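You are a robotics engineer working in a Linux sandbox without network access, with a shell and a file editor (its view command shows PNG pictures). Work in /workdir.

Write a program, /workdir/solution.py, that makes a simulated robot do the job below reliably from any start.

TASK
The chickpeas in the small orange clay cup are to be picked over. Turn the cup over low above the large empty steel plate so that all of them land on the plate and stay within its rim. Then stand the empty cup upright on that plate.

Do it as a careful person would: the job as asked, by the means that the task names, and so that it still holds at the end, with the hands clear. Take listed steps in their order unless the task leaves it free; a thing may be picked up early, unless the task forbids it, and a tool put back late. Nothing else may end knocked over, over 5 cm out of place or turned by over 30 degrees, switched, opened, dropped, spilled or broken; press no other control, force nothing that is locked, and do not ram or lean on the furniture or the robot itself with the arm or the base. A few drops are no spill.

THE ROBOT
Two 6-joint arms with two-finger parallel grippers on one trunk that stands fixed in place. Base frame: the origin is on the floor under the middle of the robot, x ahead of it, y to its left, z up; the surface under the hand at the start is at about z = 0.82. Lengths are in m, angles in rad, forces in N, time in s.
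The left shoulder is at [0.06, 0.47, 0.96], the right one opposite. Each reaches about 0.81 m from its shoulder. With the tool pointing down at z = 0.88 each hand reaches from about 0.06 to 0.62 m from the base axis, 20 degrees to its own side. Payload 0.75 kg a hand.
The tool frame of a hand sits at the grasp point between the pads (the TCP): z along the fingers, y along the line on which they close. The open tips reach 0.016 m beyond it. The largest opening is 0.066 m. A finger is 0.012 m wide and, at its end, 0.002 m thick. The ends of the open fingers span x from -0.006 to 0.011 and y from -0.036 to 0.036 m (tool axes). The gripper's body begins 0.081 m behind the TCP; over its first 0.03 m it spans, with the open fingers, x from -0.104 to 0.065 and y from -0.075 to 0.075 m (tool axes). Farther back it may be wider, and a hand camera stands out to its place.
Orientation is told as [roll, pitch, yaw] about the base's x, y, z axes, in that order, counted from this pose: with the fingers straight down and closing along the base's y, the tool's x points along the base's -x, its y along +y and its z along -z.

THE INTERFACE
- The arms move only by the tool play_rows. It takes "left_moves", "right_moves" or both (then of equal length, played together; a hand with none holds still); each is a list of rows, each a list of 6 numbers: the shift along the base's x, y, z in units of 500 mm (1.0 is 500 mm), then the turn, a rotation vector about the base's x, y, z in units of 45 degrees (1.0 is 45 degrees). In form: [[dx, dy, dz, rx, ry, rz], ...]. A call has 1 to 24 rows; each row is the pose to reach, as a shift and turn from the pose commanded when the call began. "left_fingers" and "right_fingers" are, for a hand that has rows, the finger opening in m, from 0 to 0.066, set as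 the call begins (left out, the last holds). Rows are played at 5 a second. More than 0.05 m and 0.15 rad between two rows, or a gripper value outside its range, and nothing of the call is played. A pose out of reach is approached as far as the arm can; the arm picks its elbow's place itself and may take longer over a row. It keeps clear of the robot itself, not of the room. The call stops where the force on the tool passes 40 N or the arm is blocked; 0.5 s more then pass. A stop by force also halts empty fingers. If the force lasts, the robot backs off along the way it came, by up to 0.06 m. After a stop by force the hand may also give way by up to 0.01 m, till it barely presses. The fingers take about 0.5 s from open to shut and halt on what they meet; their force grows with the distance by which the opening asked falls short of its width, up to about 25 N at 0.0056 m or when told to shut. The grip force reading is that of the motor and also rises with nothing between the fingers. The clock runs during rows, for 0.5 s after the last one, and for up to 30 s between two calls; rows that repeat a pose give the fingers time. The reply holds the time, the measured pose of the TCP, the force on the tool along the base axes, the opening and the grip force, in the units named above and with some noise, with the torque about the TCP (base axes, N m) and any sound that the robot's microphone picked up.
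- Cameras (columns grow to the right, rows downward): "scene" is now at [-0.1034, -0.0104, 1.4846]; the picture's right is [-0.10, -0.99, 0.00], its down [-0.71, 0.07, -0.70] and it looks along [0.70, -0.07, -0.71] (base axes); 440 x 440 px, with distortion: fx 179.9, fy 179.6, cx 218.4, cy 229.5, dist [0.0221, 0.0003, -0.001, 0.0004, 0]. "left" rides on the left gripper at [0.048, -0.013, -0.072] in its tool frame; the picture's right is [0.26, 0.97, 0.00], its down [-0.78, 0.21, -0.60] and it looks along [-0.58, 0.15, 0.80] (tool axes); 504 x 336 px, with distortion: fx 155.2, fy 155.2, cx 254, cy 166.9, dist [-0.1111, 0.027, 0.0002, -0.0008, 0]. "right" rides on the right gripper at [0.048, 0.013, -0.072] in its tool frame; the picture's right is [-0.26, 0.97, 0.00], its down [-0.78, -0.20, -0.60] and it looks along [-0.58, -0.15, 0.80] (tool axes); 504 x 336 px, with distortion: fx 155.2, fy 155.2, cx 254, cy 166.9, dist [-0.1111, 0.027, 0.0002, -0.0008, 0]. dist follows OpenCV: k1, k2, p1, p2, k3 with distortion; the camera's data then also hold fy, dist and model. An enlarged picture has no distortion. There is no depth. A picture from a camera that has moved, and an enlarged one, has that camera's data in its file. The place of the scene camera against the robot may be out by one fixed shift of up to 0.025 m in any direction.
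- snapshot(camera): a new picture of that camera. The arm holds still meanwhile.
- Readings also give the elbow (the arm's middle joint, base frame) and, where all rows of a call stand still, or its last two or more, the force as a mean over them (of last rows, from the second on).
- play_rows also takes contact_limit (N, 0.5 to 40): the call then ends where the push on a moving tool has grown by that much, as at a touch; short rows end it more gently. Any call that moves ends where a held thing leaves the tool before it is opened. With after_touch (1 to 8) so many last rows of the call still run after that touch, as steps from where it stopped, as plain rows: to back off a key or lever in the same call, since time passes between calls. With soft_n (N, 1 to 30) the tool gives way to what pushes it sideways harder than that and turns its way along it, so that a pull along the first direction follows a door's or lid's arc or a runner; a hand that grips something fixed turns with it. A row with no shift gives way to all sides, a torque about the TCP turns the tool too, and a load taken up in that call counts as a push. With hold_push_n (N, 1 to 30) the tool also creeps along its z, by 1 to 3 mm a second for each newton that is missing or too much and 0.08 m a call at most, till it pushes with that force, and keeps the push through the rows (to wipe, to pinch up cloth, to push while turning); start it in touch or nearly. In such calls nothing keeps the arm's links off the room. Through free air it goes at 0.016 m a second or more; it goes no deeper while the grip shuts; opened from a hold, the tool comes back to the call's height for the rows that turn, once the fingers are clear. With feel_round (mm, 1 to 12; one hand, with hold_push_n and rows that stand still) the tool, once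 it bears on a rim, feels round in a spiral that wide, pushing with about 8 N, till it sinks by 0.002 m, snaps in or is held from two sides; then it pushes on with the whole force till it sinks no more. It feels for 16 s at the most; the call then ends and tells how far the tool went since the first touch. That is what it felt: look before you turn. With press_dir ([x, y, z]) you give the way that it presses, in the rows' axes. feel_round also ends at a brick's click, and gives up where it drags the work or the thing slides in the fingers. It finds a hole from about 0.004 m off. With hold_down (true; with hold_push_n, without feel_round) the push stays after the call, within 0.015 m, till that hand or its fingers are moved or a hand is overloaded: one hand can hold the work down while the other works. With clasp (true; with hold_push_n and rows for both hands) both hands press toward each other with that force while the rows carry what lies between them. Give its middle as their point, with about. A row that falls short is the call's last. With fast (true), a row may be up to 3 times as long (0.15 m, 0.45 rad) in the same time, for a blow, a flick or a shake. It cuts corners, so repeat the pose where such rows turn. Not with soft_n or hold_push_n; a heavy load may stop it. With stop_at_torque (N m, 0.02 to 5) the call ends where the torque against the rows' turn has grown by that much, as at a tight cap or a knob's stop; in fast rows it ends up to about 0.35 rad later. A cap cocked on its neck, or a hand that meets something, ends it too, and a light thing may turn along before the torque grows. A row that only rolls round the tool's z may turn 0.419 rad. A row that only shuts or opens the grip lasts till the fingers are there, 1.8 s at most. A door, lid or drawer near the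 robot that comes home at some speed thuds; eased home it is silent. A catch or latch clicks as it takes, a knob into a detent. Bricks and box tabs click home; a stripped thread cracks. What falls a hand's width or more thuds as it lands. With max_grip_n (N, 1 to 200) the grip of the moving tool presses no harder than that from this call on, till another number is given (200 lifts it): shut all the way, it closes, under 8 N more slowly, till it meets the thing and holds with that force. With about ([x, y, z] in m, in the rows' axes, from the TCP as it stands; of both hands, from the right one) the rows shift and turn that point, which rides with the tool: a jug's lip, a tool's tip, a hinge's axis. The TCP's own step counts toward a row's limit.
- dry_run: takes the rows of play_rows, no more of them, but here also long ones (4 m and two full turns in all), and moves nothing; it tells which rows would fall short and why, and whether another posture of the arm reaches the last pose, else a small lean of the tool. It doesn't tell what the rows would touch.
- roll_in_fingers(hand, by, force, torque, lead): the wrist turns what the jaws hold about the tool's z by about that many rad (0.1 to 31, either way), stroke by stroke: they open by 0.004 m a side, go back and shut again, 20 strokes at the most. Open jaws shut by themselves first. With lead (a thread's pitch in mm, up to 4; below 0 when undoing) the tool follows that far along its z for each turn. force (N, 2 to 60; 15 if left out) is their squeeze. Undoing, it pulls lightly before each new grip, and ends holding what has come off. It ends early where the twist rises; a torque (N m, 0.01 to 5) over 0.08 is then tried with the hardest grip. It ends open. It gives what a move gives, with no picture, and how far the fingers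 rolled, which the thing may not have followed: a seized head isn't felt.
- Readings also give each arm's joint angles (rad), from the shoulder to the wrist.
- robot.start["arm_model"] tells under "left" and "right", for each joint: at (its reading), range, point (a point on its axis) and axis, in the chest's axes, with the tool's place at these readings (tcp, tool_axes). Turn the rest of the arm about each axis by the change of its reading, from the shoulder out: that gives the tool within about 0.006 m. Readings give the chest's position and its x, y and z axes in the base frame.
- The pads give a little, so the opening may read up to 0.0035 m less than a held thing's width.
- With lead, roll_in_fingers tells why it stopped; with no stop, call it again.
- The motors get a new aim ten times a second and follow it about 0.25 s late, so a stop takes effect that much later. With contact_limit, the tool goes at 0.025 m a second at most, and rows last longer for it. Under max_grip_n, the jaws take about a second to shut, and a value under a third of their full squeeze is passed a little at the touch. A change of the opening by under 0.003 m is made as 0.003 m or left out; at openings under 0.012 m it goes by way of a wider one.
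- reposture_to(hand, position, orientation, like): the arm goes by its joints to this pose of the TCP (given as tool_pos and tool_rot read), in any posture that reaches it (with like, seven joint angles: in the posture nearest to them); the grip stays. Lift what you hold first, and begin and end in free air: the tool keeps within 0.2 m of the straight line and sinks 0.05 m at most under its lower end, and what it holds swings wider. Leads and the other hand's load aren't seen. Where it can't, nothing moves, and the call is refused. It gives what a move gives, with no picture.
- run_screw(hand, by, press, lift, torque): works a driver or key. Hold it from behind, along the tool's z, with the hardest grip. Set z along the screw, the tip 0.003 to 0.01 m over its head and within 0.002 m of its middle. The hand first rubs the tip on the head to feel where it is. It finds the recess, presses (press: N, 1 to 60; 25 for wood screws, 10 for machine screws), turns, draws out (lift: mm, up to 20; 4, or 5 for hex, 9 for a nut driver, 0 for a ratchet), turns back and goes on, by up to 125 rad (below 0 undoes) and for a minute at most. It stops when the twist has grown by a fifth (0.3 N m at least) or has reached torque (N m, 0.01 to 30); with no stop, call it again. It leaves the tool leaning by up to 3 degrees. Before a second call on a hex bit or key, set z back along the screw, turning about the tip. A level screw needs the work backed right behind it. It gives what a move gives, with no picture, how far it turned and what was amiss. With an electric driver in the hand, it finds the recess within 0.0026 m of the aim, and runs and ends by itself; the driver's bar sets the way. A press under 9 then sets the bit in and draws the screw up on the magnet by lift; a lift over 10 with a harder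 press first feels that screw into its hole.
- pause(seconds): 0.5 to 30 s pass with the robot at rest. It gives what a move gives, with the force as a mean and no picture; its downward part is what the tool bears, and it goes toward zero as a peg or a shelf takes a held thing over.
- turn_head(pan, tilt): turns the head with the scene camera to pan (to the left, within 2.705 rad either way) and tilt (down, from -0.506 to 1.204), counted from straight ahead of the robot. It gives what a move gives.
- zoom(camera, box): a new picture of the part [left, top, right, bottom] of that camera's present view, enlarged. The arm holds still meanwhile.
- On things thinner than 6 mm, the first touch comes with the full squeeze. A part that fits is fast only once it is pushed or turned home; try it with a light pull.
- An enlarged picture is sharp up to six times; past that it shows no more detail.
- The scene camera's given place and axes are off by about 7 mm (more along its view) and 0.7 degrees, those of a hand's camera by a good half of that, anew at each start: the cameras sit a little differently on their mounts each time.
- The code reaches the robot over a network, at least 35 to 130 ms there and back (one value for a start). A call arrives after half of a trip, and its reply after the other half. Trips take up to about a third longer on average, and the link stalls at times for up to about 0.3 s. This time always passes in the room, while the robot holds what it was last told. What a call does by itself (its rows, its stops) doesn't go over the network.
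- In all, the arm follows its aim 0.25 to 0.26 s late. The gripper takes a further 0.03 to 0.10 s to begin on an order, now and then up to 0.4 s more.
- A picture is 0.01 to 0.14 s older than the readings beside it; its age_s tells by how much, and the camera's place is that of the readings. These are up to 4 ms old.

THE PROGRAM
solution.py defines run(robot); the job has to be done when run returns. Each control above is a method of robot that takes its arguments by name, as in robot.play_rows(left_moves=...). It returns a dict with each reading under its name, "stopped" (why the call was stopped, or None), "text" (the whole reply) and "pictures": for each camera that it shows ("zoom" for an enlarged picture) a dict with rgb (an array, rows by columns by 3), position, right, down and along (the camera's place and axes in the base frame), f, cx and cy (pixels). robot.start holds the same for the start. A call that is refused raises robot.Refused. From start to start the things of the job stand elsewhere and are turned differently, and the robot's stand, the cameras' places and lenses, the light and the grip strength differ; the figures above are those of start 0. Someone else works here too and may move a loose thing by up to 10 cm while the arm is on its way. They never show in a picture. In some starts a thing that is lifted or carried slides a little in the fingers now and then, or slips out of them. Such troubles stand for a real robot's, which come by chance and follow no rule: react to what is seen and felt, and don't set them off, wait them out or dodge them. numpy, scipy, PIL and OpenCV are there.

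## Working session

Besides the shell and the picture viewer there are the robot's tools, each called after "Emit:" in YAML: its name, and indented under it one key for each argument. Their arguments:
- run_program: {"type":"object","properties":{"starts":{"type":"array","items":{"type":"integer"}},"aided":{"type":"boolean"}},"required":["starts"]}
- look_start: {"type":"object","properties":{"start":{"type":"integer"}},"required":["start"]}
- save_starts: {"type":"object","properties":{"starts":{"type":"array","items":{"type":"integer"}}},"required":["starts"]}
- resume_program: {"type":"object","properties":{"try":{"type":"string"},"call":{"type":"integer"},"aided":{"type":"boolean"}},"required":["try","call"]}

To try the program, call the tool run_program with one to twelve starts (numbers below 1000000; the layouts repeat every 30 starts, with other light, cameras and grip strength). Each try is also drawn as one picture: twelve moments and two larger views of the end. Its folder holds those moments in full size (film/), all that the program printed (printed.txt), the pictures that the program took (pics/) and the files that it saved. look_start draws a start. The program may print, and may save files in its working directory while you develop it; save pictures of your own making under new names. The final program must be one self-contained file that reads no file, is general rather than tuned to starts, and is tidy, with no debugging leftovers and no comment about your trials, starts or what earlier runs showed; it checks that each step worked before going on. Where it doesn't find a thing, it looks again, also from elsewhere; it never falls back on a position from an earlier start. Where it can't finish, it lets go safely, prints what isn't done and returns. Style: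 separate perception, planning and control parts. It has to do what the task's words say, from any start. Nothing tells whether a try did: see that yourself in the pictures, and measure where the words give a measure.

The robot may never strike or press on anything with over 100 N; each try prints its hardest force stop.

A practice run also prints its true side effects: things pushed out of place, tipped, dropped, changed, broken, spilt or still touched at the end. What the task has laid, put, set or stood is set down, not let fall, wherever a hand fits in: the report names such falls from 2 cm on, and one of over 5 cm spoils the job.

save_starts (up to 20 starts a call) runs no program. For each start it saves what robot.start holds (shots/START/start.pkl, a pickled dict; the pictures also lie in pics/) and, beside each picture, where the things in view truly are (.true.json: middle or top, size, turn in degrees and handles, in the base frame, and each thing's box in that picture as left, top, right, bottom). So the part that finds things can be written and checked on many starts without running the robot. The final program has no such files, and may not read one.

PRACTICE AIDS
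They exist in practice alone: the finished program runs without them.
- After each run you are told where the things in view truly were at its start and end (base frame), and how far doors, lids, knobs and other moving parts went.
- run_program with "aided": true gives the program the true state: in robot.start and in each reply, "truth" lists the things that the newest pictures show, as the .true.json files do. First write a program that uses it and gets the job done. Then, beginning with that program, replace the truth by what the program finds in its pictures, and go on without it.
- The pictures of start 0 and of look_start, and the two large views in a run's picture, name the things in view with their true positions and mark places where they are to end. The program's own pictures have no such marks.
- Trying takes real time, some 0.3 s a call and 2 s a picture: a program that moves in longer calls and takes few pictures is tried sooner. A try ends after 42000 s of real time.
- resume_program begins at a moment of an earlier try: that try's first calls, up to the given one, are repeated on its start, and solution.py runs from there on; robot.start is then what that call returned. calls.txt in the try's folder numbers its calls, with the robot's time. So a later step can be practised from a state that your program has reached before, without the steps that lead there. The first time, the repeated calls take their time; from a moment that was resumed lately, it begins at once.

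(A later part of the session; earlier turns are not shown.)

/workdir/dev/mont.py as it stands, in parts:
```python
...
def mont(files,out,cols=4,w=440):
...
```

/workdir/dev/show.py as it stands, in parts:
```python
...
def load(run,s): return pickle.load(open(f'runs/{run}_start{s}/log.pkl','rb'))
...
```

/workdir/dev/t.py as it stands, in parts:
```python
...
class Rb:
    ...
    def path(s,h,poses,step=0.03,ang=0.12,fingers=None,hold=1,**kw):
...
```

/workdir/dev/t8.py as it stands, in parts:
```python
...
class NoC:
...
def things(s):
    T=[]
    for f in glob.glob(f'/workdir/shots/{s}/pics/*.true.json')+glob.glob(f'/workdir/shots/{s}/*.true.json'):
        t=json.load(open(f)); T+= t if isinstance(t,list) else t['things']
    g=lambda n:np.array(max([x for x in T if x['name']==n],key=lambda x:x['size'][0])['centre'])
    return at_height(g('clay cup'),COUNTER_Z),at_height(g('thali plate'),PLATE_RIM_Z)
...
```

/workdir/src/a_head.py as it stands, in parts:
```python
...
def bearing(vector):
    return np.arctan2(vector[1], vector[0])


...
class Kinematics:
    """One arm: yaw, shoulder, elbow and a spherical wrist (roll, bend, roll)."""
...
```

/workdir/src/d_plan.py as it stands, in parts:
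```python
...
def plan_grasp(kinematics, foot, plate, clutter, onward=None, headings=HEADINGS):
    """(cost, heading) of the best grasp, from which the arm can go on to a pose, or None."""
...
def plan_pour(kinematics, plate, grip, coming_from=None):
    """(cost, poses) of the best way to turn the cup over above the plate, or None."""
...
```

```bash
cd /workdir && cat src/e_control.py src/f_job.py
```

```text
# ----------------------------------------------------------------------- control

class Arm:
    """Moves one arm.  Its poses are true ones, as far as the offsets are known."""

    SAG = np.array([0.0, 0.022, 0.007, 0.0, 0.0, 0.0])
    FRICTION = np.array([0.004, 0.017, 0.007, 0.009, 0.005, 0.007])

    def __init__(self, robot, side):
        self.robot, self.side = robot, side
        self.kinematics = Kinematics(robot.start, side)
        self.offsets = np.zeros(6)  # true joint angles less their readings
        self.lag = np.array([self.SAG + self.FRICTION, self.SAG - self.FRICTION])
        self.way = np.zeros(6, int)  # each joint's last way: 0 backward, 1 forward
        self.read(robot.start)
        self.command = self.joints

    @property
    def pose(self):
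        return self.kinematics.pose(self.joints + self.offsets)

    @property
    def heading(self):
        return bearing(self.pose[1][:, 2])

    def read(self, reply):
        self.joints = self.kinematics.from_reading(reply[self.side + "_joint angles"])
        self.gap = reply[self.side + "_finger_gap"]

    def joints_for(self, pose):
        joints = self.kinematics.joints(pose)
        if joints is None:
            raise Setback(f"a pose is out of the {self.side} arm's reach")
        return joints - self.offsets

    def swing_to(self, pose):
        """Go by the joints, through free air, into the posture that all paths assume."""
        joints = self.joints_for(pose)
        position, axes = self.kinematics.pose(joints)
        reply = self.robot.reposture_to(
            hand=self.side, position=position.tolist(), like=self.kinematics.to_reading(joints),
            orientation=Rotation.from_matrix(axes @ TOOL_DOWN).as_euler("xyz").tolist())
        self.way, self.command = (joints > self.joints).astype(int), joints
        self.take(reply)

    def take(self, reply):
        self.read(reply)
        if reply["stopped"] or "out of reach" in reply["text"]:
            self.command = self.joints
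            raise Setback(f"the {self.side} arm stopped: {reply['stopped'] or 'out of reach'}")

    def play(self, commands, **options):
        """Play joint commands as rows, in as few calls as may be."""
        poses = through([self.kinematics.pose(each) for each in (self.command, *commands)],
                        0.045, 0.14)
        origin = self.kinematics.pose(self.command)
        for first in range(0, len(poses), 22):
            part = poses[first:first + 22]
            rows = [[*(position - origin[0]) / 0.5, *turn_between(origin[1], axes) / (np.pi / 4)]
                    for position, axes in part]
            self.take(self.robot.play_rows(**{self.side + "_moves": np.array(rows).tolist()},
                                           **options))
            origin = part[-1]
        self.command = commands[-1]

    def move(self, *poses, step=0.025, angle_step=0.1, in_touch=False):
        """Follow straight ways through the poses.  The commands lead each joint by what
        sag and friction hold it back, which is learnt anew from every free move."""
        path = through([self.pose, *poses], step, angle_step)
        for part in np.array_split(np.arange(len(path)), -(-len(path) // 16)):
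            start, old_way, mark, commands = self.joints, self.way, self.joints, []
            for index in part:
                joints = self.joints_for(path[index])
                moves = np.abs(joints - mark) > 0.0015
                self.way = np.where(moves, joints > mark, self.way).astype(int)
                mark = np.where(moves, joints, mark)
                commands.append(joints - np.choose(self.way, self.lag))
            self.play(commands + commands[-1:] * int(part[-1] == len(path) - 1))
            if not in_touch:
                surprise = self.joints - self.command - np.choose(self.way, self.lag)
                affected = (np.arange(2)[:, None] == self.way) | (self.way == old_way)
                self.lag += surprise * affected * (mark != start)

    def reach(self, *poses, within=0.004, **pace):
        """Move, then correct what is left over."""
        self.move(*poses, **pace)
        for _ in range(3):
            if np.linalg.norm(self.pose[0] - poses[-1][0]) < within:
                break
            self.move(poses[-1])

    def set_fingers(self, opening):
        self.play([self.command] * 4, **{self.side + "_fingers": opening})

    def lower_onto(self, pose):
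        """Sink to about this pose until what the hand holds stands, then stop pressing."""
        for depth in (0.007, 0.013, 0.02):
            self.move(shifted(pose, -UP * depth), step=0.004, in_touch=True)
            if self.pose[0][2] > pose[0][2] - depth + 0.0045:
                self.play([self.joints - np.choose(self.way, self.lag)] * 2)
                return
        raise Setback("the cup did not come to stand")

    def back_off(self):
        """Draw the open fingers back from round a cup, and up."""
        behind = -level(self.heading)
        self.move(shifted(self.pose, behind * 0.03 + UP * 0.008), step=0.008)
        self.move(shifted(self.pose, behind * 0.04 + UP * 0.07), step=0.02)

    def park(self):
        pose = (at_height([0.29, 0.45 * np.sign(self.kinematics.shoulder[1])], 1.13),
                tool_axes(0.0, 1.45))
        if np.linalg.norm(self.pose[0] - pose[0]) > 0.04:
            self.swing_to(pose)


# ----------------------------------------------------------------------- the job

class Job:
    ATTEMPTS = 6

    def __init__(self, robot):
        self.scene = SceneCamera(robot)
        self.arms = [Arm(robot, side) for side in ("right", "left")]
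        self.cameras = {arm: HandCamera(robot, arm) for arm in self.arms}
        self.plate = self.cup = self.clutter = None
        self.grip = None  # the cup's pose in the tool's axes while it is held
        self.poured = False

    @property
    def camera(self):
        return self.cameras[self.arm]

    def do(self):
        """Work from fresh looks until the job is done; gives what is left undone."""
        for _ in range(self.ATTEMPTS):
            try:
                self.survey()
                if self.attempt():
                    return []
            except Setback as setback:
                print("Setback:", setback)
                self.let_go()
        return ["standing the cup on the plate"] + ["pouring the chickpeas"] * (not self.poured)

    def attempt(self):
        pours = {arm: plan_pour(arm.kinematics, self.plate, USUAL_GRIP) for arm in self.arms}
        pours = {arm: pour for arm, pour in pours.items() if pour}
        if not pours:
            raise Setback("the plate is out of reach")
        options = []
        for arm, (cost, poses) in pours.items():
            grasp = plan_grasp(arm.kinematics, self.cup, self.plate, self.clutter, poses[0])
            if grasp:
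                options.append((cost + grasp[0], arm, poses[0]))
        if not options:
            taker = min(pours, key=lambda arm: pours[arm][0])
            self.hand_over(taker, pours[taker][1][0])
            return False
        _, self.arm, onward = cheapest(options)
        by_head, sighting = self.look_at_plate()
        self.pick_up(onward)
        self.tie_scene_to_hand(by_head, sighting)
        if not self.poured:
            self.pour()
        self.stand_on_plate()
        return self.inspect()

    def survey(self):
        for arm in self.arms:
            arm.park()
        self.plate, self.cup = self.scene.survey()
        self.clutter = self.scene.clutter_round(self.cup, self.cup, self.plate)

    def move_to_view(self, thing, choices):
        pose = viewing_pose(self.arm.kinematics, thing, choices)
        if pose is None:
            raise Setback(f"the {self.arm.side} hand cannot get a view")
        self.arm.move(pose, step=0.04)

    def look_at_plate(self):
        """Where the head's camera alone puts the plate, and the hand's sighting of it."""
        self.move_to_view(self.plate, PLATE_VIEWS)
        self.camera.check_mount()
        self.plate = self.scene.plate_now(self.plate)
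        by_head, sighting = self.plate - self.scene.shift, self.camera.sight_plate(self.plate)
        self.tie_scene_to_hand(by_head, sighting)
        return by_head, sighting

    def tie_scene_to_hand(self, by_head, sighting):
        shift = at_height(self.camera.pose_in(sighting)[0] - by_head - self.scene.shift, 0.0)
        self.scene.shift += shift
        self.clutter.view.pose = shifted(self.clutter.view.pose, shift)
        self.plate = self.plate + shift
        if self.grip is None:
            self.cup = self.cup + shift

    def pick_up(self, onward):
        arm, camera = self.arm, self.camera
        ground = PLATE_FLOOR_Z if apart(self.cup, self.plate) < PLATE_RADIUS else COUNTER_Z
        self.move_to_view(self.cup, CUP_VIEWS)
        camera.check_mount()
        self.cup = camera.standing_cup(self.cup, 0.03, ground)
        grasp = plan_grasp(arm.kinematics, self.cup, self.plate, self.clutter, onward)
        if grasp is None:
            raise Setback(f"the cup is out of the {arm.side} arm's reach")
        heading = grasp[1]
        arm.move(*approach_poses(self.cup, heading)[:2])
        if not camera.check_mount():
            raise Setback("the hand camera does not see the fingers")
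        self.cup = camera.standing_cup(self.cup, 0.02, ground)
        arm.move(approach_poses(self.cup, heading)[2], step=0.015)
        self.cup = camera.standing_cup(self.cup, 0.012, ground)
        for stand_off in (*STAND_OFFS[1:], 0.0):
            for _ in range(3):
                arm.move(grasp_pose(self.cup, heading, stand_off), step=0.007)
                self.cup = camera.standing_cup(self.cup, 0.012)
                off = about_z(-heading) @ (arm.pose[0] - grasp_pose(self.cup, heading, stand_off)[0])
                if (np.abs(off) < (0.004, 0.002, 0.004)).all():
                    break
        self.grip = compose(inverse(arm.pose), (self.cup, np.eye(3)))
        arm.set_fingers(0.0)
        self.check_grip()
        arm.reach(holding_pose(self.grip, at_height(self.cup, CARRY_Z), heading), step=0.012,
                  within=0.006)
        self.check_grip()

    def holds_cup(self):
        return self.grip is not None and 0.035 < self.arm.gap < 0.064

    def check_grip(self):
        if not self.holds_cup():
            raise Setback("the fingers do not hold the cup")
        self.grip = self.camera.held_cup(self.grip)

    def hand_over(self, taker, onward):
        """Bring the cup with one arm to where the other, which reaches the plate, can take it."""
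        self.arm = next(arm for arm in self.arms if arm is not taker)
        between = self.scene.clutter_round(0.7 * self.cup + 0.3 * self.plate, self.cup, self.plate)
        plan = plan_handover(self.arm.kinematics, taker.kinematics, self.cup, self.plate, between,
                             onward)
        if plan is None:
            raise Setback("no arm reaches both the cup and the plate")
        _, foot, heading = plan
        self.pick_up(grasp_pose(at_height(foot, CARRY_Z), heading))
        self.set_down(foot, heading)

    def pour(self):
        arm = self.arm
        self.plate = self.scene.plate_now(self.plate)
        for _ in range(4):
            plan = plan_pour(arm.kinematics, self.plate, self.grip, arm.pose)
            if plan is None:
                raise Setback(f"the plate is out of the {arm.side} arm's reach")
            poses, aimed_at = plan[1], self.plate
            arm.reach(poses[0], step=0.018)
            self.check_grip()
            self.plate = self.scene.plate_now(self.plate)
            if apart(self.plate, aimed_at) < 0.01:
                break
        arm.reach(*poses[1:7])
        arm.move(*poses[7:13], angle_step=0.07)
        arm.move(*poses[13:], angle_step=0.07)
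        self.check_grip()
        self.poured = tilt_of(arm.pose[1] @ self.grip[1]) > np.radians(120)
        arm.move(*poses[-2:11:-1], *[(at_height(p, max(p[2], poses[0][0][2])), axes)
                                      for p, axes in poses[11::-1]])
        self.check_grip()

    def stand_on_plate(self):
        arm = self.arm
        arm.move(aside_pose(arm.kinematics, self.grip, self.plate, arm.heading))
        self.plate = self.scene.plate_now(self.plate)
        peas = self.scene.peas_on(self.plate)
        self.check_grip()
        plan = plan_stand(arm.kinematics, self.plate, peas, self.grip, arm.pose)
        if plan is None:
            raise Setback("no free part of the plate is in reach")
        self.set_down(*plan[1:])

    def set_down(self, foot, heading):
        arm = self.arm
        arm.move(holding_pose(self.grip, at_height(foot, CARRY_Z), heading))
        self.check_grip()
        arm.reach(holding_pose(self.grip, foot + UP * 0.012, heading), step=0.01)
        arm.lower_onto(holding_pose(self.grip, foot, heading))
        self.cup = compose(arm.pose, self.grip)[0]
        arm.set_fingers(OPEN)
        self.grip = None
        arm.back_off()

    def inspect(self):
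        """Is the cup upright on the plate, and empty?"""
        fit = self.camera.cup(self.cup, 0.02, tilt_doubt=0.15)[1]
        if fit is None or tilt_of(fit.pose[1]) > np.radians(8):
            raise Setback("the cup does not stand upright")
        self.arm.move(approach_poses(self.cup, self.arm.heading)[0])
        for arm in sorted(self.arms, key=lambda arm: arm is not self.arm):
            pose = viewing_pose(arm.kinematics, self.cup, INSIDE_VIEWS)
            if pose:
                arm.move(pose, step=0.04)
                self.poured = not self.cameras[arm].sees_peas_in_cup(self.cup)
                arm.park()
                break
            arm.park()
        self.scene.peas_on(self.scene.plate_now(self.plate))
        return self.poured

    def let_go(self):
        """Get the hand empty and clear."""
        try:
            if self.holds_cup():
                self.set_down(self.cup, self.arm.heading)
            elif self.arm.pose[0][2] < COUNTER_Z + 0.15:
                self.arm.set_fingers(OPEN)
                self.grip = None
                self.arm.back_off()
        except Setback as setback:
            print("Setback:", setback)


def run(robot):
    undone = Job(robot).do()
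    print("Not done: " + ", ".join(undone) if undone else "Done.")
```

```bash
cd /workdir && cat dev/tail.py dev/build.sh dev/ed.py dev/lk.py dev/mont.py dev/t8.py dev/exp_lift.py dev/lagfit2.py; ls runs | tail -30; ls shots/3 shots/3/pics
```

```text
# ---- development logging
import pickle, traceback, functools, time
LOG=[]; LINES=[]
np.set_printoptions(suppress=True,linewidth=220,precision=1)
def say(*a): LINES.append(f'[{len(LOG)-1}] '+' '.join(str(x) for x in a))
class Spy:
    def __init__(s,r): s._r=r; s.start=r.start; s.Refused=r.Refused; LOG.append(('start',{},r.start))
    def __getattr__(s,n):
        def f(**k):
            r=getattr(s._r,n)(**k); LOG.append((n,k,r))
            if r.get('stopped') or r.get('sound') or 'sound' in r['text'].lower() or 'heard' in r['text'].lower(): say('   !!',n,r.get('stopped'),[l for l in r['text'].split('\n') if 'sound' in l.lower() or 'heard' in l.lower()])
            return r
        return f
def wrap(owner,name,post):
    g=globals(); orig=g.get(name) if owner is None else getattr(owner,name,None)
    if orig is None: return
    @functools.wraps(orig)
    def f(*a,**k):
        t=time.process_time(); r=orig(*a,**k); post(r,time.process_time()-t,*a,**k); return r
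    if owner is None: g[name]=f
    else: setattr(owner,name,f)
def tnow(): return next((r['t'] for n,k,r in LOG[::-1] if 't' in r),0)
def _mv(r,t,s,*poses,**k):
    e=(s.pose[0]-poses[-1][0])*1000; h=s.heading
    F=next(r for n,k,r in LOG[::-1] if 'left_tool_pos' in r)
    say(f'  move t={tnow()}',s.side,np.round(s.pose[0]*1000),'err(f,l,z)',np.array([e@level(h),e@level(h+np.pi/2),e[2]]),'ang',np.degrees(turn_between(poses[-1][1],s.pose[1])),'bend %.2f str %.3f'%(s.joints[4],s.kinematics.stretch(s.pose)),'gap',s.gap,'F',F[s.side+'_wrist_force'],'lag2',s.lag[:,1]*1000)
wrap(Arm,'move',_mv)
def _fit(r,t,v,*a,**k): say('    fit',None if r is None else ('%.2f'%r.support,np.round(r.pose[0]*1000,1),'tilt %.1f'%np.degrees(tilt_of(r.pose[1]))),'%.1fs'%t); FITS.append((len(LOG)-1,v.pose,r))
FITS=[]
wrap(None,'find_cup',_fit); wrap(None,'find_plate',_fit)
wrap(None,'find_mount',lambda r,t,v,n: say('  mount',r and (r[0]-n[0])*1000))
wrap(None,'fit_joint_offsets',lambda r,t,*a: say('  offsets',np.degrees(r[0]),'misfit %.2f'%(r[1]*1000)))
def _held(r,t,s,g):
    ax=r[1][:,2]; mid=placed(r,UP*GRASP_HEIGHT); u=USUAL_GRIP[1]
    say('  HELD t=%s'%tnow(),'mid(f,l,up)',mid@u*1000,'pitch %.1f side %.1f'%(np.degrees(np.arctan2(-ax[2],-ax[0])),np.degrees(ax[1])),'gap',s.arm.gap)
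wrap(HandCamera,'held_cup',_held)
wrap(None,'plan_grasp',lambda r,t,k,*a,**kw: say(' plan_grasp',k.shoulder[1],r and np.round(r[:2],2).tolist(),'%.1fs'%t))
wrap(None,'plan_pour',lambda r,t,k,p,*a,**kw: say(' plan_pour',k.shoulder[1],r and ('%.2f'%r[0],(r[1][0][0]-p)*1000,'%.2f'%bearing(r[1][0][1][:,2])),'%.1fs'%t))
wrap(None,'plan_stand',lambda r,t,k,p,peas,*a,**kw: say(' plan_stand',len(peas),r and ('%.2f'%r[0],(r[1]-p)*1000,'%.2f'%r[2],'room %.0f'%(apart(peas,r[1]).min(initial=1)*1000-18)),'%.1fs'%t))
def _step(name):
    orig=getattr(Job,name)
    def f(s,*a,**k): say('==',name,'t=%s'%tnow()); return orig(s,*a,**k)
    setattr(Job,name,f)
for _n,_f in list(vars(Job).items()):
    if callable(_f) and not _n.startswith('_') and _n not in('check_grip',): _step(_n)
_init=Setback.__init__
def _sb(s,*a): say('SETBACK',*a); _init(s,*a)
Setback.__init__=_sb
_run=run
def run(robot):
    try: _run(Spy(robot))
    except Exception: say(traceback.format_exc()); print(traceback.format_exc()[-600:])
    finally:
        say('end t=%s'%tnow())
        open('trace.txt','w').write('\n'.join(LINES)+'\n')
        pickle.dump((LOG,[(i,p,f and (f.pose,f.edges.pixels,f.support)) for i,p,f in FITS]),open('log.pkl','wb'))
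LAGS=[]
_play=Arm.play
def _pl(s,commands,**k):
    j0=s.joints; _play(s,commands,**k); LAGS.append((s.side,j0,s.joints,s.command,s.way.copy(),s.gap,len(LOG)-1))
Arm.play=_pl
_run2=run
def run(robot):
    try: _run2(robot)
    finally: pickle.dump(LAGS,open('lags.pkl','wb'))
#!/bin/sh
cd /workdir; cat src/[a-f]_*.py > solution.py
[ "$1" = dev ] && cat dev/tail.py >> solution.py
python -m py_compile solution.py
def sub(f,a,b):
    f='/workdir/'+f; s=open(f).read(); assert s.count(a)>=1,(f,a); open(f,'w').write(s.replace(a,b))
def between(f,a,b,new):
    f='/workdir/'+f; s=open(f).read(); i=s.index(a); j=len(s) if b is None else s.index(b,i); open(f,'w').write(s[:i]+new+s[j:])
"""lk.py RUN cols width start:idx,idx ... (negative = from last picture; 'all')  -> pics/a.png with fits"""
import sys,pickle,glob,cv2,numpy as np; sys.path.insert(0,'dev')
from mont import mont
from PIL import Image, ImageDraw
def get(run,s): return pickle.load(open(f'runs/{run}_start{s}/log.pkl','rb'))
def pics(LOG): return [i for i,(n,k,r) in enumerate(LOG) if r.get('pictures')]
def image(LOG,F,i,label='',gamma=1):
    p=list(LOG[i][2]['pictures'].values())[0]; im=np.ascontiguousarray((255*(p['rgb']/255)**gamma).astype(np.uint8))
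    for j,pose,f in F:
        if j==i and f:
            for u in f[1]: cv2.circle(im,tuple(np.round(u).astype(int)),1,(0,255,0),-1)
    im=Image.fromarray(im); ImageDraw.Draw(im).text((3,3),f'{label} {i}',fill=(255,255,0)); return im
if __name__=='__main__':
    run,cols,w=sys.argv[1],int(sys.argv[2]),int(sys.argv[3]); ims=[]
    for a in sys.argv[4:]:
        ss,idx=a.split(':')
        for s in ss.split(','):
            LOG,F=get(run,s); P=pics(LOG)
            for i in (P[1:] if idx=='all' else map(int,idx.split(','))): ims.append(image(LOG,F,P[i] if i<0 else i,s))
    mont(ims,'pics/a.png',cols,w)
import sys
from PIL import Image, ImageDraw
def mont(files,out,cols=4,w=440):
    ims=[Image.open(f).convert('RGB') if isinstance(f,str) else f for f in files]
    ims=[im.resize((w,int(im.height*w/im.width)),Image.LANCZOS) for im in ims]
    rows=[ims[i:i+cols] for i in range(0,len(ims),cols)]
    W=Image.new('RGB',(w*min(cols,len(ims)),sum(max(i.height for i in r) for r in rows))); y=0;k=0
    for r in rows:
        for j,im in enumerate(r):
            W.paste(im,(j*w,y))
            if isinstance(files[k],str): ImageDraw.Draw(W).text((j*w+3,y+3),'/'.join(files[k].split('/')[-3:]),fill=(255,255,0))
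            k+=1
        y+=max(i.height for i in r)
    W.save(out)
if __name__=='__main__': mont(sys.argv[4:],sys.argv[1],int(sys.argv[2]),int(sys.argv[3]))
import sys,time,pickle,json,glob; sys.path.insert(0,'dev')
exec(''.join(open(f).read() for f in sorted(glob.glob('src/[a-f]_*.py'))))
from show import *
np.set_printoptions(suppress=True,linewidth=200,precision=2)
class NoC:
    def clearance(s,p): return np.ones(len(p))
def things(s):
    T=[]
    for f in glob.glob(f'/workdir/shots/{s}/pics/*.true.json')+glob.glob(f'/workdir/shots/{s}/*.true.json'):
        t=json.load(open(f)); T+= t if isinstance(t,list) else t['things']
    g=lambda n:np.array(max([x for x in T if x['name']==n],key=lambda x:x['size'][0])['centre'])
    return at_height(g('clay cup'),COUNTER_Z),at_height(g('thali plate'),PLATE_RIM_Z)
if __name__=='__main__':
  for s in range(20):
    st=pickle.load(open(f'shots/{s}/start.pkl','rb')); cup,pl=things(s); cl=NoC()
    if s in S: L=load('007',s); cl=Clutter(View(pic(L,'cup')),cup,[]); f=find_cup(cl.view,cup+lattice(span(.05,.005),span(.05,.005),[0]),(.02,.02,.003,.05,.05,0),np.eye(3)); v=cl.view.seen_from(shifted(cl.view.pose,cup-f.pose[0])); cl=Clutter(v,cup,[cup+CUP_CORNERS,pl+PLATE_RIM,pl+PLATE_RIM-UP*.015])
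    out=[];t=time.time()
    for h in('right','left'):
        k=Kinematics(st,h); p=plan_pour(k,pl,USUAL_GRIP); g=p and plan_grasp(k,cup,pl,cl,p[1][0])
        out.append(f"{h[0]} pour {p and (round(float(p[0]),2),np.round((p[1][0][0]-pl)[:2]*1000),round(float(bearing(p[1][0][1][:,2])),1))} grasp {g and np.round(g,2)}")
    print(s,cup[:2],pl[:2],' | '.join(out),round(time.time()-t,1))

# ---- experiment: repeated lifts
def _attempt(self):
    arm=self.arm=min(self.arms,key=lambda a: (plan_grasp(a.kinematics,self.cup,self.plate,self.clutter,grasp_pose(at_height(self.cup,CARRY_Z),0.0)) or [9])[0])
    self.look_at_plate()
    self.pick_up(grasp_pose(at_height(self.cup,CARRY_Z),0.0))
    home=self.cup.copy(); heading=arm.heading; cam=self.camera
    for cycle in range(10):
        for d in ([-0.05,0,0],[0,0,0]):
            arm.move(holding_pose(self.grip,at_height(home,CARRY_Z)+d,heading),step=0.018); self.check_grip()
        arm.reach(holding_pose(self.grip, home + UP * 0.012, heading), step=0.01)
        arm.lower_onto(holding_pose(self.grip, home, heading))
        self.cup = compose(arm.pose, self.grip)[0]
        arm.set_fingers(OPEN); self.grip=None
        for _ in range(3):
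            self.cup=cam.standing_cup(self.cup,0.012)
            if np.linalg.norm(arm.pose[0]-grasp_pose(self.cup,heading)[0])<0.003: break
            arm.move(grasp_pose(self.cup,heading),step=0.007)
        say('== cycle',cycle)
        self.grip = compose(inverse(arm.pose), (self.cup, np.eye(3)))
        arm.set_fingers(0.0); self.check_grip()
        arm.reach(holding_pose(self.grip, at_height(self.cup, CARRY_Z), heading), step=0.012, within=0.006)
        self.check_grip()
    return True
Job.attempt=_attempt; Job.ATTEMPTS=1
import sys,pickle,glob,numpy as np
sys.path.insert(0,'dev'); import sol_009 as S
from scipy.optimize import least_squares
np.set_printoptions(suppress=True,linewidth=200,precision=1)
def load(k,j,w=(1,.55,.27)):
    def H(j):
        up=k.upper_arm*np.cos(j[1]+k.crook); fo=k.forearm*np.cos(j[1]+j[2]); ha=k.pose(j)[1][2,2]*k.hand
        return w[0]*up+w[1]*fo+w[2]*ha
    return np.array([(H(j)-H(j+1e-4*e))/1e-4 for e in np.eye(6)])
D=[]
for d in sorted(glob.glob('runs/009_*')+glob.glob('runs/014_*')):
    L=pickle.load(open(d+'/lags.pkl','rb')); LOG,F=pickle.load(open(d+'/log.pkl','rb'))
    K={s:S.Kinematics(LOG[0][2],s) for s in('left','right')}
    for side,j0,j1,cmd,way,gap,i in L:
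        if j1[4]<0.25: continue
        D.append((j1-j0,(j1-cmd)*1000,way,load(K[side],j1),.04<gap<.06 and K[side].pose(j1)[0][2]<.868,j1))
dj,lag,way,ld,touch,J=[np.array(x) for x in zip(*D)]
for j in range(6):
    m=(np.abs(dj[:,j])>0.012)&(np.sign(dj[:,j])==2*way[:,j]-1)&~touch
    sg=1-2*way[m,j]; X=np.c_[ld[m,j],sg,sg*np.abs(ld[m,j])]; y=lag[m,j]
    for name,XX in(('3',X),('2',X[:,:2]),('4',np.c_[X,np.ones(len(X))])):
        c=least_squares(lambda c:XX@c-y,np.zeros(XX.shape[1]),loss='soft_l1',f_scale=2).x; r=XX@c-y
        print(j,name,m.sum(),c,'mad %.1f  p95 %.1f'%(1.5*np.median(np.abs(r)),np.percentile(np.abs(r),95)),'load range',np.round(np.percentile(ld[m,j],[2,98])*1000))
007_start14
007_start16
007_start2
007_start3
007_start5
007_start6
007_start7
007_start9
008_start0
008_start4
008_start5
009_start1
009_start10
009_start12
009_start18
009_start19
009_start3
009_start7
009_start9
010_start19
011_start19
012_start19
013_start19
014_start12
014_start18
014_start19
015_start18
016_start18
017_start18
018_start18
shots/3:
pics
start.pkl

shots/3/pics:
000_left.json
000_left.png
000_left.true.json
000_right.json
000_right.png
000_right.true.json
000_scene.json
000_scene.png
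000_scene.true.json
```

View /workdir/start0/pics/000_scene.png

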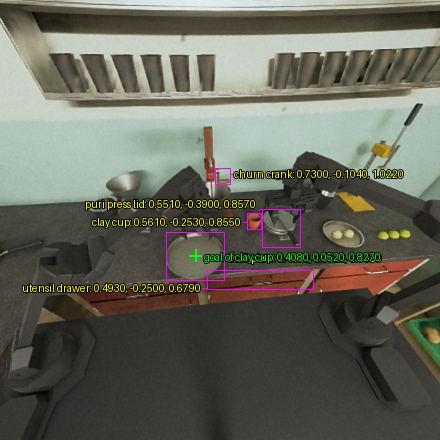

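```bash
cd /workdir && cat > dev/t10.py <<'E'
import sys; sys.path.insert(0,'dev')
from t8 import *
for s in range(20):
    cup,pl=things(s); st=pickle.load(open(f'shots/{s}/start.pkl','rb'))
    out=[];t=time.time()
    for h in('right','left'):
        k=Kinematics(st,h); p=plan_pour(k,pl,USUAL_GRIP); g=plan_grasp(k,cup,pl,NoC(),p and p[1][0])
        out.append(f"{h[0]} pour {p and (round(float(p[0]),2),round(float(bearing(p[1][0][1][:,2])),1))} grasp {g and np.round(g,2)}")
    print(s,cup[:2],pl[:2],' | '.join(out),round(time.time()-t,1))
E
python dev/t10.py; cat dev/show.py; cat runs/009_start7/trace.txt | head -150
```

```text
import sys,pickle,glob
sys.path.insert(0,'dev')
from mont import mont
from PIL import Image
def load(run,s): return pickle.load(open(f'runs/{run}_start{s}/log.pkl','rb'))
def pic(L,tag): return [list(r['pictures'].values())[0] for t,r in L if t==tag][0]
S=[0,1,2,3,5,6,7,9,10,12,14,16]
if __name__=='__main__':
    mont([Image.fromarray(pic(load('007',s),t)['rgb']) for s in S for t in sys.argv[3:]],'pics/a.png',int(sys.argv[1]),int(sys.argv[2]))
[0] == do t=0.0
[0] == survey t=0.0
[5]     fit ('0.89', array([409.1, 275.1, 827.3]), 'tilt 0.0') 0.6s
[6]     fit ('0.88', array([411.5, 276.2, 824. ]), 'tilt 0.0') 0.2s
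[6]     fit ('0.92', array([ 410.6, -191. ,  828.9]), 'tilt 2.8') 0.6s
[7]     fit ('1.00', array([ 416.2, -192.9,  822.6]), 'tilt 1.1') 0.1s
[8] == attempt t=4.6
[8]  plan_pour -0.4698 None 0.2s
[8]  plan_pour 0.47019999999999995 ('0.00', array([20.,  0., 54.]), '0.00') 0.1s
[8]  plan_grasp 0.47019999999999995 None 0.0s
[8] == hand_over t=4.6
[9]  plan_grasp 0.47019999999999995 [0.1, -0.5] 0.1s
[9]  plan_grasp 0.47019999999999995 [0.06, -0.3] 0.1s
[9]  plan_grasp 0.47019999999999995 [0.04, -0.2] 0.1s
[9]  plan_grasp 0.47019999999999995 [0.0, 0.0] 0.1s
[9]  plan_grasp 0.47019999999999995 [0.0, 0.0] 0.1s
[9]  plan_grasp 0.47019999999999995 [0.0, 0.0] 0.1s
[9]  plan_grasp 0.47019999999999995 [0.08, -0.4] 0.1s
[9]  plan_grasp 0.47019999999999995 [0.04, -0.2] 0.1s
[9]  plan_grasp 0.47019999999999995 [0.01, 0.0] 0.1s
[9]  plan_grasp 0.47019999999999995 [0.0, 0.0] 0.1s
[9]  plan_grasp 0.47019999999999995 [0.0, 0.0] 0.1s
[9]  plan_grasp 0.47019999999999995 [0.0, 0.0] 0.1s
[9]  plan_grasp 0.47019999999999995 [0.06, -0.3] 0.1s
[9]  plan_grasp 0.47019999999999995 [0.02, -0.1] 0.1s
[9]  plan_grasp 0.47019999999999995 [0.0, 0.0] 0.1s
[9]  plan_grasp 0.47019999999999995 [0.0, 0.0] 0.1s
[9]  plan_grasp 0.47019999999999995 [0.0, 0.0] 0.1s
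[9]  plan_grasp 0.47019999999999995 [0.17, -0.5] 0.0s
[9]  plan_grasp 0.47019999999999995 [0.06, -0.3] 0.1s
[9]  plan_grasp 0.47019999999999995 [0.04, -0.2] 0.1s
[9]  plan_grasp 0.47019999999999995 [0.0, 0.0] 0.1s
[9]  plan_grasp 0.47019999999999995 [0.0, 0.0] 0.1s
[9]  plan_grasp 0.47019999999999995 [0.0, 0.0] 0.1s
[9]  plan_grasp 0.47019999999999995 [0.0, 0.0] 0.1s
[9]  plan_grasp 0.47019999999999995 [0.08, -0.4] 0.0s
[9]  plan_grasp 0.47019999999999995 [0.04, -0.2] 0.1s
[9]  plan_grasp 0.47019999999999995 [0.0, 0.0] 0.1s
[9]  plan_grasp 0.47019999999999995 [0.0, 0.0] 0.1s
[9]  plan_grasp 0.47019999999999995 [0.09, 0.2] 0.1s
[9]  plan_grasp 0.47019999999999995 [0.74, -0.4] 0.0s
[9]  plan_grasp 0.47019999999999995 [0.19, -0.3] 0.0s
[9]  plan_grasp 0.47019999999999995 [0.09, -0.2] 0.1s
[9]  plan_grasp 0.47019999999999995 [0.04, 0.0] 0.1s
[9]  plan_grasp 0.47019999999999995 [0.01, 0.0] 0.1s
[9]  plan_grasp 0.47019999999999995 [0.07, 0.1] 0.1s
[9]  plan_grasp 0.47019999999999995 None 0.0s
[9]  plan_grasp 0.47019999999999995 None 0.0s
[9] == pick_up t=4.6
[9] == move_to_view t=4.6
[10]   move t=13.6 right [ 311. -271. 1011.] err(f,l,z) [-1.   2.4  3. ] ang [0.6 0.1 0.1] bend 0.97 str 0.564 gap 0.066 F [1.3, -0.2, 8.0] lag2 [39.  -4.1]
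[11]   mount [ 0.4  2.7 -0.6]
[12]     fit ('1.00', array([ 406. , -191.5,  814.5]), 'tilt 1.7') 0.1s
[12]   offsets [-0.  -0.2 -0.2  0.8 -0.5  0.2] misfit 0.24
[12]  plan_grasp -0.4698 [0.02, 0.2] 0.1s
[13]   move t=17.0 right [ 332. -199.  940.] err(f,l,z) [ 0.3  0.5 -1.4] ang [-0.1  0.1 -0. ] bend 0.72 str 0.465 gap 0.066 F [3.1, 1.4, 6.5] lag2 [44.7  1.5]
[14]   mount [ 0.4  2.8 -0.4]
[15]     fit ('1.00', array([ 424.8, -188.9,  825.1]), 'tilt 3.5') 0.1s
[15]   offsets [-0.   0.   0.   0.4 -2.2  1.3] misfit 0.48
[16]   move t=19.6 right [ 363. -193.  854.] err(f,l,z) [ 0.3 -0.8 -0.8] ang [0.2 0.5 0.1] bend 0.70 str 0.469 gap 0.066 F [-6.3, -9.3, 6.0] lag2 [41.9 -1.2]
[17]     fit ('1.00', array([ 419.8, -181. ,  818.9]), 'tilt 1.3') 0.1s
[17]   offsets [ 0.  -0.3  0.2  0.4 -2.3  1.9] misfit 0.52
[18]   move t=21.4 right [ 387. -185.  857.] err(f,l,z) [-0.2  2.3  0.5] ang [-0.2 -0.1  0.3] bend 0.68 str 0.501 gap 0.066 F [-7.3, -9.5, 4.3] lag2 [42.9 -0.2]
[19]     fit ('1.00', array([ 418.5, -181.3,  820.3]), 'tilt 1.5') 0.1s
[20]   move t=22.5 right [ 388. -189.  854.] err(f,l,z) [-0.6 -1.5 -2. ] ang [-0.3 -0.   0.2] bend 0.68 str 0.498 gap 0.066 F [0.8, 4.6, 3.7] lag2 [42.9 -0.2]
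[21]     fit ('1.00', array([ 418.8, -182. ,  820.1]), 'tilt 1.5') 0.1s
[22]   move t=24.0 right [ 404. -185.  854.] err(f,l,z) [-1.2 -0.4 -1.9] ang [-0.3  0.  -0.3] bend 0.66 str 0.520 gap 0.066 F [-8.2, -9.2, 3.9] lag2 [47.9  4.8]
[23]     fit ('1.00', array([ 418.6, -181.5,  820. ]), 'tilt 2.2') 0.1s
[24]   move t=25.5 right [ 423. -180.  856.] err(f,l,z) [ 0.3 -0.1  0. ] ang [ 0.5  0.1 -0. ] bend 0.62 str 0.542 gap 0.066 F [-9.5, -9.1, 5.0] lag2 [46.8  3.7]
[25]     fit ('0.90', array([ 418.3, -181.8,  819.8]), 'tilt 1.2') 0.1s
[26] == holds_cup t=27.2
[27]     fit ('0.60', array([ 425.6, -182.9,  817.9]), 'tilt 8.2') 0.3s
[27]   HELD t=27.2 mid(f,l,up) [-3.2 -1.5 -2.8] pitch 43.7 side 3.5 gap 0.055
[28]   move t=29.1 right [ 421. -177.  903.] err(f,l,z) [-1.1  0.4  0.8] ang [ 0.1  0.1 -0. ] bend 0.53 str 0.582 gap 0.055 F [-0.6, 0.2, -10.7] lag2 [43.   3.7]
[28] == holds_cup t=29.1
[29]     fit ('0.86', array([ 412.7, -180.6,  867.8]), 'tilt 4.7') 0.2s
[29]   HELD t=29.1 mid(f,l,up) [-6.  -0.6 -0.3] pitch 39.7 side 2.5 gap 0.055
[29] == set_down t=29.1
[30]   move t=30.7 right [ 394. -134.  900.] err(f,l,z) [ 1.7 -5.2  0.1] ang [-0.9  0.  -0.5] bend 0.58 str 0.587 gap 0.055 F [-6.0, -10.7, 2.2] lag2 [43.   2.7]
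[30] == holds_cup t=30.7
[31]     fit ('0.82', array([ 389.4, -137.9,  864.3]), 'tilt 3.3') 0.2s
[31]   HELD t=30.7 mid(f,l,up) [-6.1 -0.5 -0.1] pitch 40.2 side 2.4 gap 0.055
[32]   move t=32.5 right [ 391. -128.  869.] err(f,l,z) [0.3 1.2 0.9] ang [ 0.3 -0.2  0.2] bend 0.56 str 0.579 gap 0.0552 F [-0.3, 0.1, 2.8] lag2 [42.4  2.1]
[33]   move t=34.2 right [ 392. -125.  856.] err(f,l,z) [2.  3.3 7.2] ang [ 0.6 -0.6  0.6] bend 0.56 str 0.578 gap 0.0552 F [-1.5, -0.3, 11.6] lag2 [42.4  2.1]
[36]   move t=38.2 right [ 364. -135.  864.] err(f,l,z) [0.3 0.2 1.3] ang [ 0.7  0.3 -0.5] bend 0.59 str 0.542 gap 0.066 F [8.3, 11.3, -9.9] lag2 [38.1  2.1]
[37]   move t=40.0 right [ 326. -147.  935.] err(f,l,z) [-0.3 -0.3  1.5] ang [-0.4 -0.1  0.7] bend 0.67 str 0.520 gap 0.066 F [7.6, 12.2, -6.5] lag2 [31.5 -4.6]
[37] == survey t=40.0
[41]     fit ('0.91', array([409.2, 275.4, 848.9]), 'tilt 0.0') 0.8s
[42]     fit ('0.88', array([411.5, 276.2, 846. ]), 'tilt 0.0') 0.2s
[42]     fit ('0.94', array([ 378.6, -139.5,  828. ]), 'tilt 3.0') 0.7s
[43]     fit ('1.00', array([ 383.9, -140.7,  822.4]), 'tilt 1.0') 0.1s
[44] == attempt t=43.2
[44]  plan_pour -0.4698 None 0.2s
[44]  plan_pour 0.47019999999999995 ('0.00', array([20.,  0., 54.]), '0.00') 0.1s
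[44]  plan_grasp 0.47019999999999995 [0.12, -0.6] 0.1s
[44] == look_at_plate t=43.2
[44] == move_to_view t=43.2
[45]   move t=47.9 left [ 331.  319. 1038.] err(f,l,z) [-1.2 -1.3  2.2] ang [-0.4  0.  -0.1] bend 1.26 str 0.634 gap 0.066 F [-0.1, 1.3, 6.9] lag2 [39.  -1.8]
[46]   mount [-4.5  4.7  6.8]
[47]     fit ('0.80', array([411.5, 276.4, 846. ]), 'tilt 0.0') 0.3s
[48]     fit ('0.85', array([411.6, 276.2, 846. ]), 'tilt 0.0') 0.2s
[49]     fit ('0.75', array([407.7, 294.7, 842.8]), 'tilt 0.4') 0.2s
[49]   offsets [-0.  -0.3 -0.3 -0.1  0.6  0. ] misfit 0.35
[49] == tie_scene_to_hand t=47.9
[49] == pick_up t=47.9
[49] == move_to_view t=47.9
[50]   move t=52.0 left [ 317.   -9. 1004.] err(f,l,z) [ 0.9 -1.2 -3.6] ang [ 0.3  0.1 -0. ] bend 1.12 str 0.867 gap 0.066 F [-9.6, 21.2, -7.7] lag2 [46.9  6.2]
[51]   mount [-6.1  4.3  1.5]
[52]     fit ('0.96', array([ 379. , -126.6,  828.3]), 'tilt 1.4') 0.1s
[52]   offsets [-0.   0.5 -0.2 -0.1 -0.1  0.1] misfit 0.39
[52]  plan_grasp 0.47019999999999995 [0.1, -0.5] 0.1s
[53]   move t=55.6 left [313. -92. 941.] err(f,l,z) [ 1.3 -0.3 -0.3] ang [-0.3  0.1 -0.3] bend 0.76 str 0.834 gap 0.066 F [1.0, -5.1, 4.0] lag2 [47.6  6.8]
[54]   mount [-6.1  4.4  1.7]
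[55]     fit ('0.96', array([ 377.2, -130.6,  819.1]), 'tilt 0.7') 0.1s
[55]   offsets [-0.   0.4 -0.2 -0.4  0.2  0.6] misfit 0.40
[56]   move t=58.2 left [327. -99. 856.] err(f,l,z) [-0.8  1.9  0. ] ang [0.3 0.2 0.1] bend 0.68 str 0.840 gap 0.066 F [-6.4, 19.2, 5.3] lag2 [42.7  2. ]
[57]     fit ('0.99', array([ 378.3, -130.3,  819.6]), 'tilt 1.3') 0.1s
[57]   offsets [-0.   0.3 -0.2 -0.4  0.2  0.4] misfit 0.49
[58]   move t=60.3 left [ 351. -116.  855.] err(f,l,z) [ 0.1 -1.  -0.7] ang [-0.   0.2 -0.2] bend 0.67 str 0.874 gap 0.066 F [-6.5, 22.0, 4.4] lag2 [45.   4.2]
[59]     fit ('0.99', array([ 378.1, -130.1,  819.8]), 'tilt 1.3') 0.1s
[60]   move t=61.8 left [ 365. -123.  855.] err(f,l,z) [-0.6  0.1 -1.1] ang [ 0.1 -0.2 -0.2] bend 0.67 str 0.892 gap 0.066 F [-8.1, 21.6, 5.0] lag2 [44.4  3.6]
[61]     fit ('1.00', array([ 377.5, -130.1,  819.1]), 'tilt 1.6') 0.1s
[62]   move t=63.4 left [ 381. -131.  855.] err(f,l,z) [-0.3  0.   0.3] ang [ 0.  -0.2  0.2] bend 0.68 str 0.915 gap 0.066 F [-8.7, 25.4, 4.2] lag2 [44.4  3.6]
[63]     fit ('0.64', array([ 373.3, -127.7,  823.2]), 'tilt 4.7') 0.2s
[64] == holds_cup t=65.2
[65]     fit ('0.89', array([ 375.8, -130.8,  819.1]), 'tilt 2.6') 0.2s
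[65]   HELD t=65.2 mid(f,l,up) [-3.5 -0.6  0.3] pitch 33.8 side 1.6 gap 0.0552
[66]   move t=67.0 left [ 380. -127.  891.] err(f,l,z) [-0.6  1.1 -8.9] ang [ 0.9  0.6 -0.2] bend 0.70 str 0.908 gap 0.0552 F [7.5, -21.6, -8.7] lag2 [54.9  3.6]
[67]   move t=67.9 left [ 379. -127.  893.] err(f,l,z) [-2.5  1.  -7.1] ang [1.  0.3 0.4] bend 0.71 str 0.908 gap 0.0552 F [3.3, -4.6, -9.2] lag2 [63.4 12.1]
[68]   move t=68.9 left [ 383. -129.  904.] err(f,l,z) [2.8 1.6 4.1] ang [-0.7 -0.2 -0. ] bend 0.69 str 0.908 gap 0.0552 F [5.7, -19.7, -7.4] lag2 [57.9  6.6]
[68] == holds_cup t=68.9
[69]     fit ('0.82', array([ 380.5, -128.8,  868.3]), 'tilt 2.5') 0.2s
[69]   HELD t=68.9 mid(f,l,up) [-3.7 -0.6  0.4] pitch 35.2 side 1.1 gap 0.0552
[69] == tie_scene_to_hand t=68.9
[69] == pour t=68.9
[70]     fit ('0.47', array([406. , 292.3, 846. ]), 'tilt 0.0') 0.3s
[71]     fit ('0.49', array([405.6, 292.2, 846. ]), 'tilt 0.0') 0.2s
[71]  plan_pour 0.47019999999999995 ('0.00', array([20. ,  0. , 53.9]), '0.00') 0.1s
[73]   move t=75.9 left [425. 291. 904.] err(f,l,z) [-0.3 -1.3  3.6] ang [-0.3 -0.3 -0.4] bend 0.58 str 0.453 gap 0.0552 F [10.7, -11.4, -8.6] lag2 [ 36.6 -14.7]
[73] == holds_cup t=75.9
[74]     fit ('0.79', array([423.5, 289.6, 868.2]), 'tilt 5.1') 0.3s
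[74]   HELD t=75.9 mid(f,l,up) [-4.9 -0.7  0.6] pitch 39.9 side 0.7 gap 0.0552
[75]     fit ('0.62', array([405.3, 291.9, 846. ]), 'tilt 0.0') 0.3s
[76]     fit ('0.65', array([405.1, 291.8, 846. ]), 'tilt 0.0') 0.1s
[78]   move t=81.6 left [425. 292. 895.] err(f,l,z) [-0.8 -0.4 -5.4] ang [ 0.8  0.6 -0.4] bend 0.58 str 0.455 gap 0.0552 F [-9.0, 5.5, 2.2] lag2 [37.8  0.6]
[79]   move t=82.7 left [425. 292. 902.] err(f,l,z) [-0.3 -0.1  1.1] ang [-0.5 -0.2  0.6] bend 0.58 str 0.455 gap 0.0552 F [-0.7, 0.3, -11.6] lag2 [35.9  0.6]
[81]   move t=88.8 left [426. 294. 886.] err(f,l,z) [ 0.7  1.8 -1.8] ang [-0.1  0.   0.4] bend 0.59 str 0.452 gap 0.0552 F [-7.2, 7.2, 4.8] lag2 [41.6  4.9]
[82]   move t=91.5 left [425. 292. 963.] err(f,l,z) [-0.3  0.   1.9] ang [ 0.3 -0.2 -0.1] bend 1.15 str 0.404 gap 0.0552 F [4.0, -1.7, 7.7] lag2 [35.7 -1. ]
[82] == holds_cup t=91.5
[83]     fit ('0.85', array([446.6, 292.6, 991.1]), 'tilt 134.3') 0.3sTraceback (most recent call last):
  File "/workdir/dev/t10.py", line 7, in <module>
    k=Kinematics(st,h); p=plan_pour(k,pl,USUAL_GRIP); g=plan_grasp(k,cup,pl,NoC(),p and p[1][0])
                          ~~~~~~~~~^^^^^^^^^^^^^^^^^
  File "<string>", line 829, in plan_pour
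  File "<string>", line 735, in turning_poses
  File "<string>", line 718, in holding_pose
ValueError: operands could not be broadcast together with shapes (2,) (3,) 
```

```bash
cd /workdir && python - <<'E'
import sys,pickle; sys.path.insert(0,'dev')
from mont import mont
from PIL import Image
ims=[]
for s in (0,1,2,3,5,6,7,9,10,12,14,16):
    L=pickle.load(open(f'runs/007_start{s}/log.pkl','rb'))
    r=[r for t,r in L if t=='over'][0]
    ims.append(Image.fromarray(list(r['pictures'].values())[0]['rgb']))
mont(ims,'pics/a.png',3,560)
E
```

```text
(no output)
```

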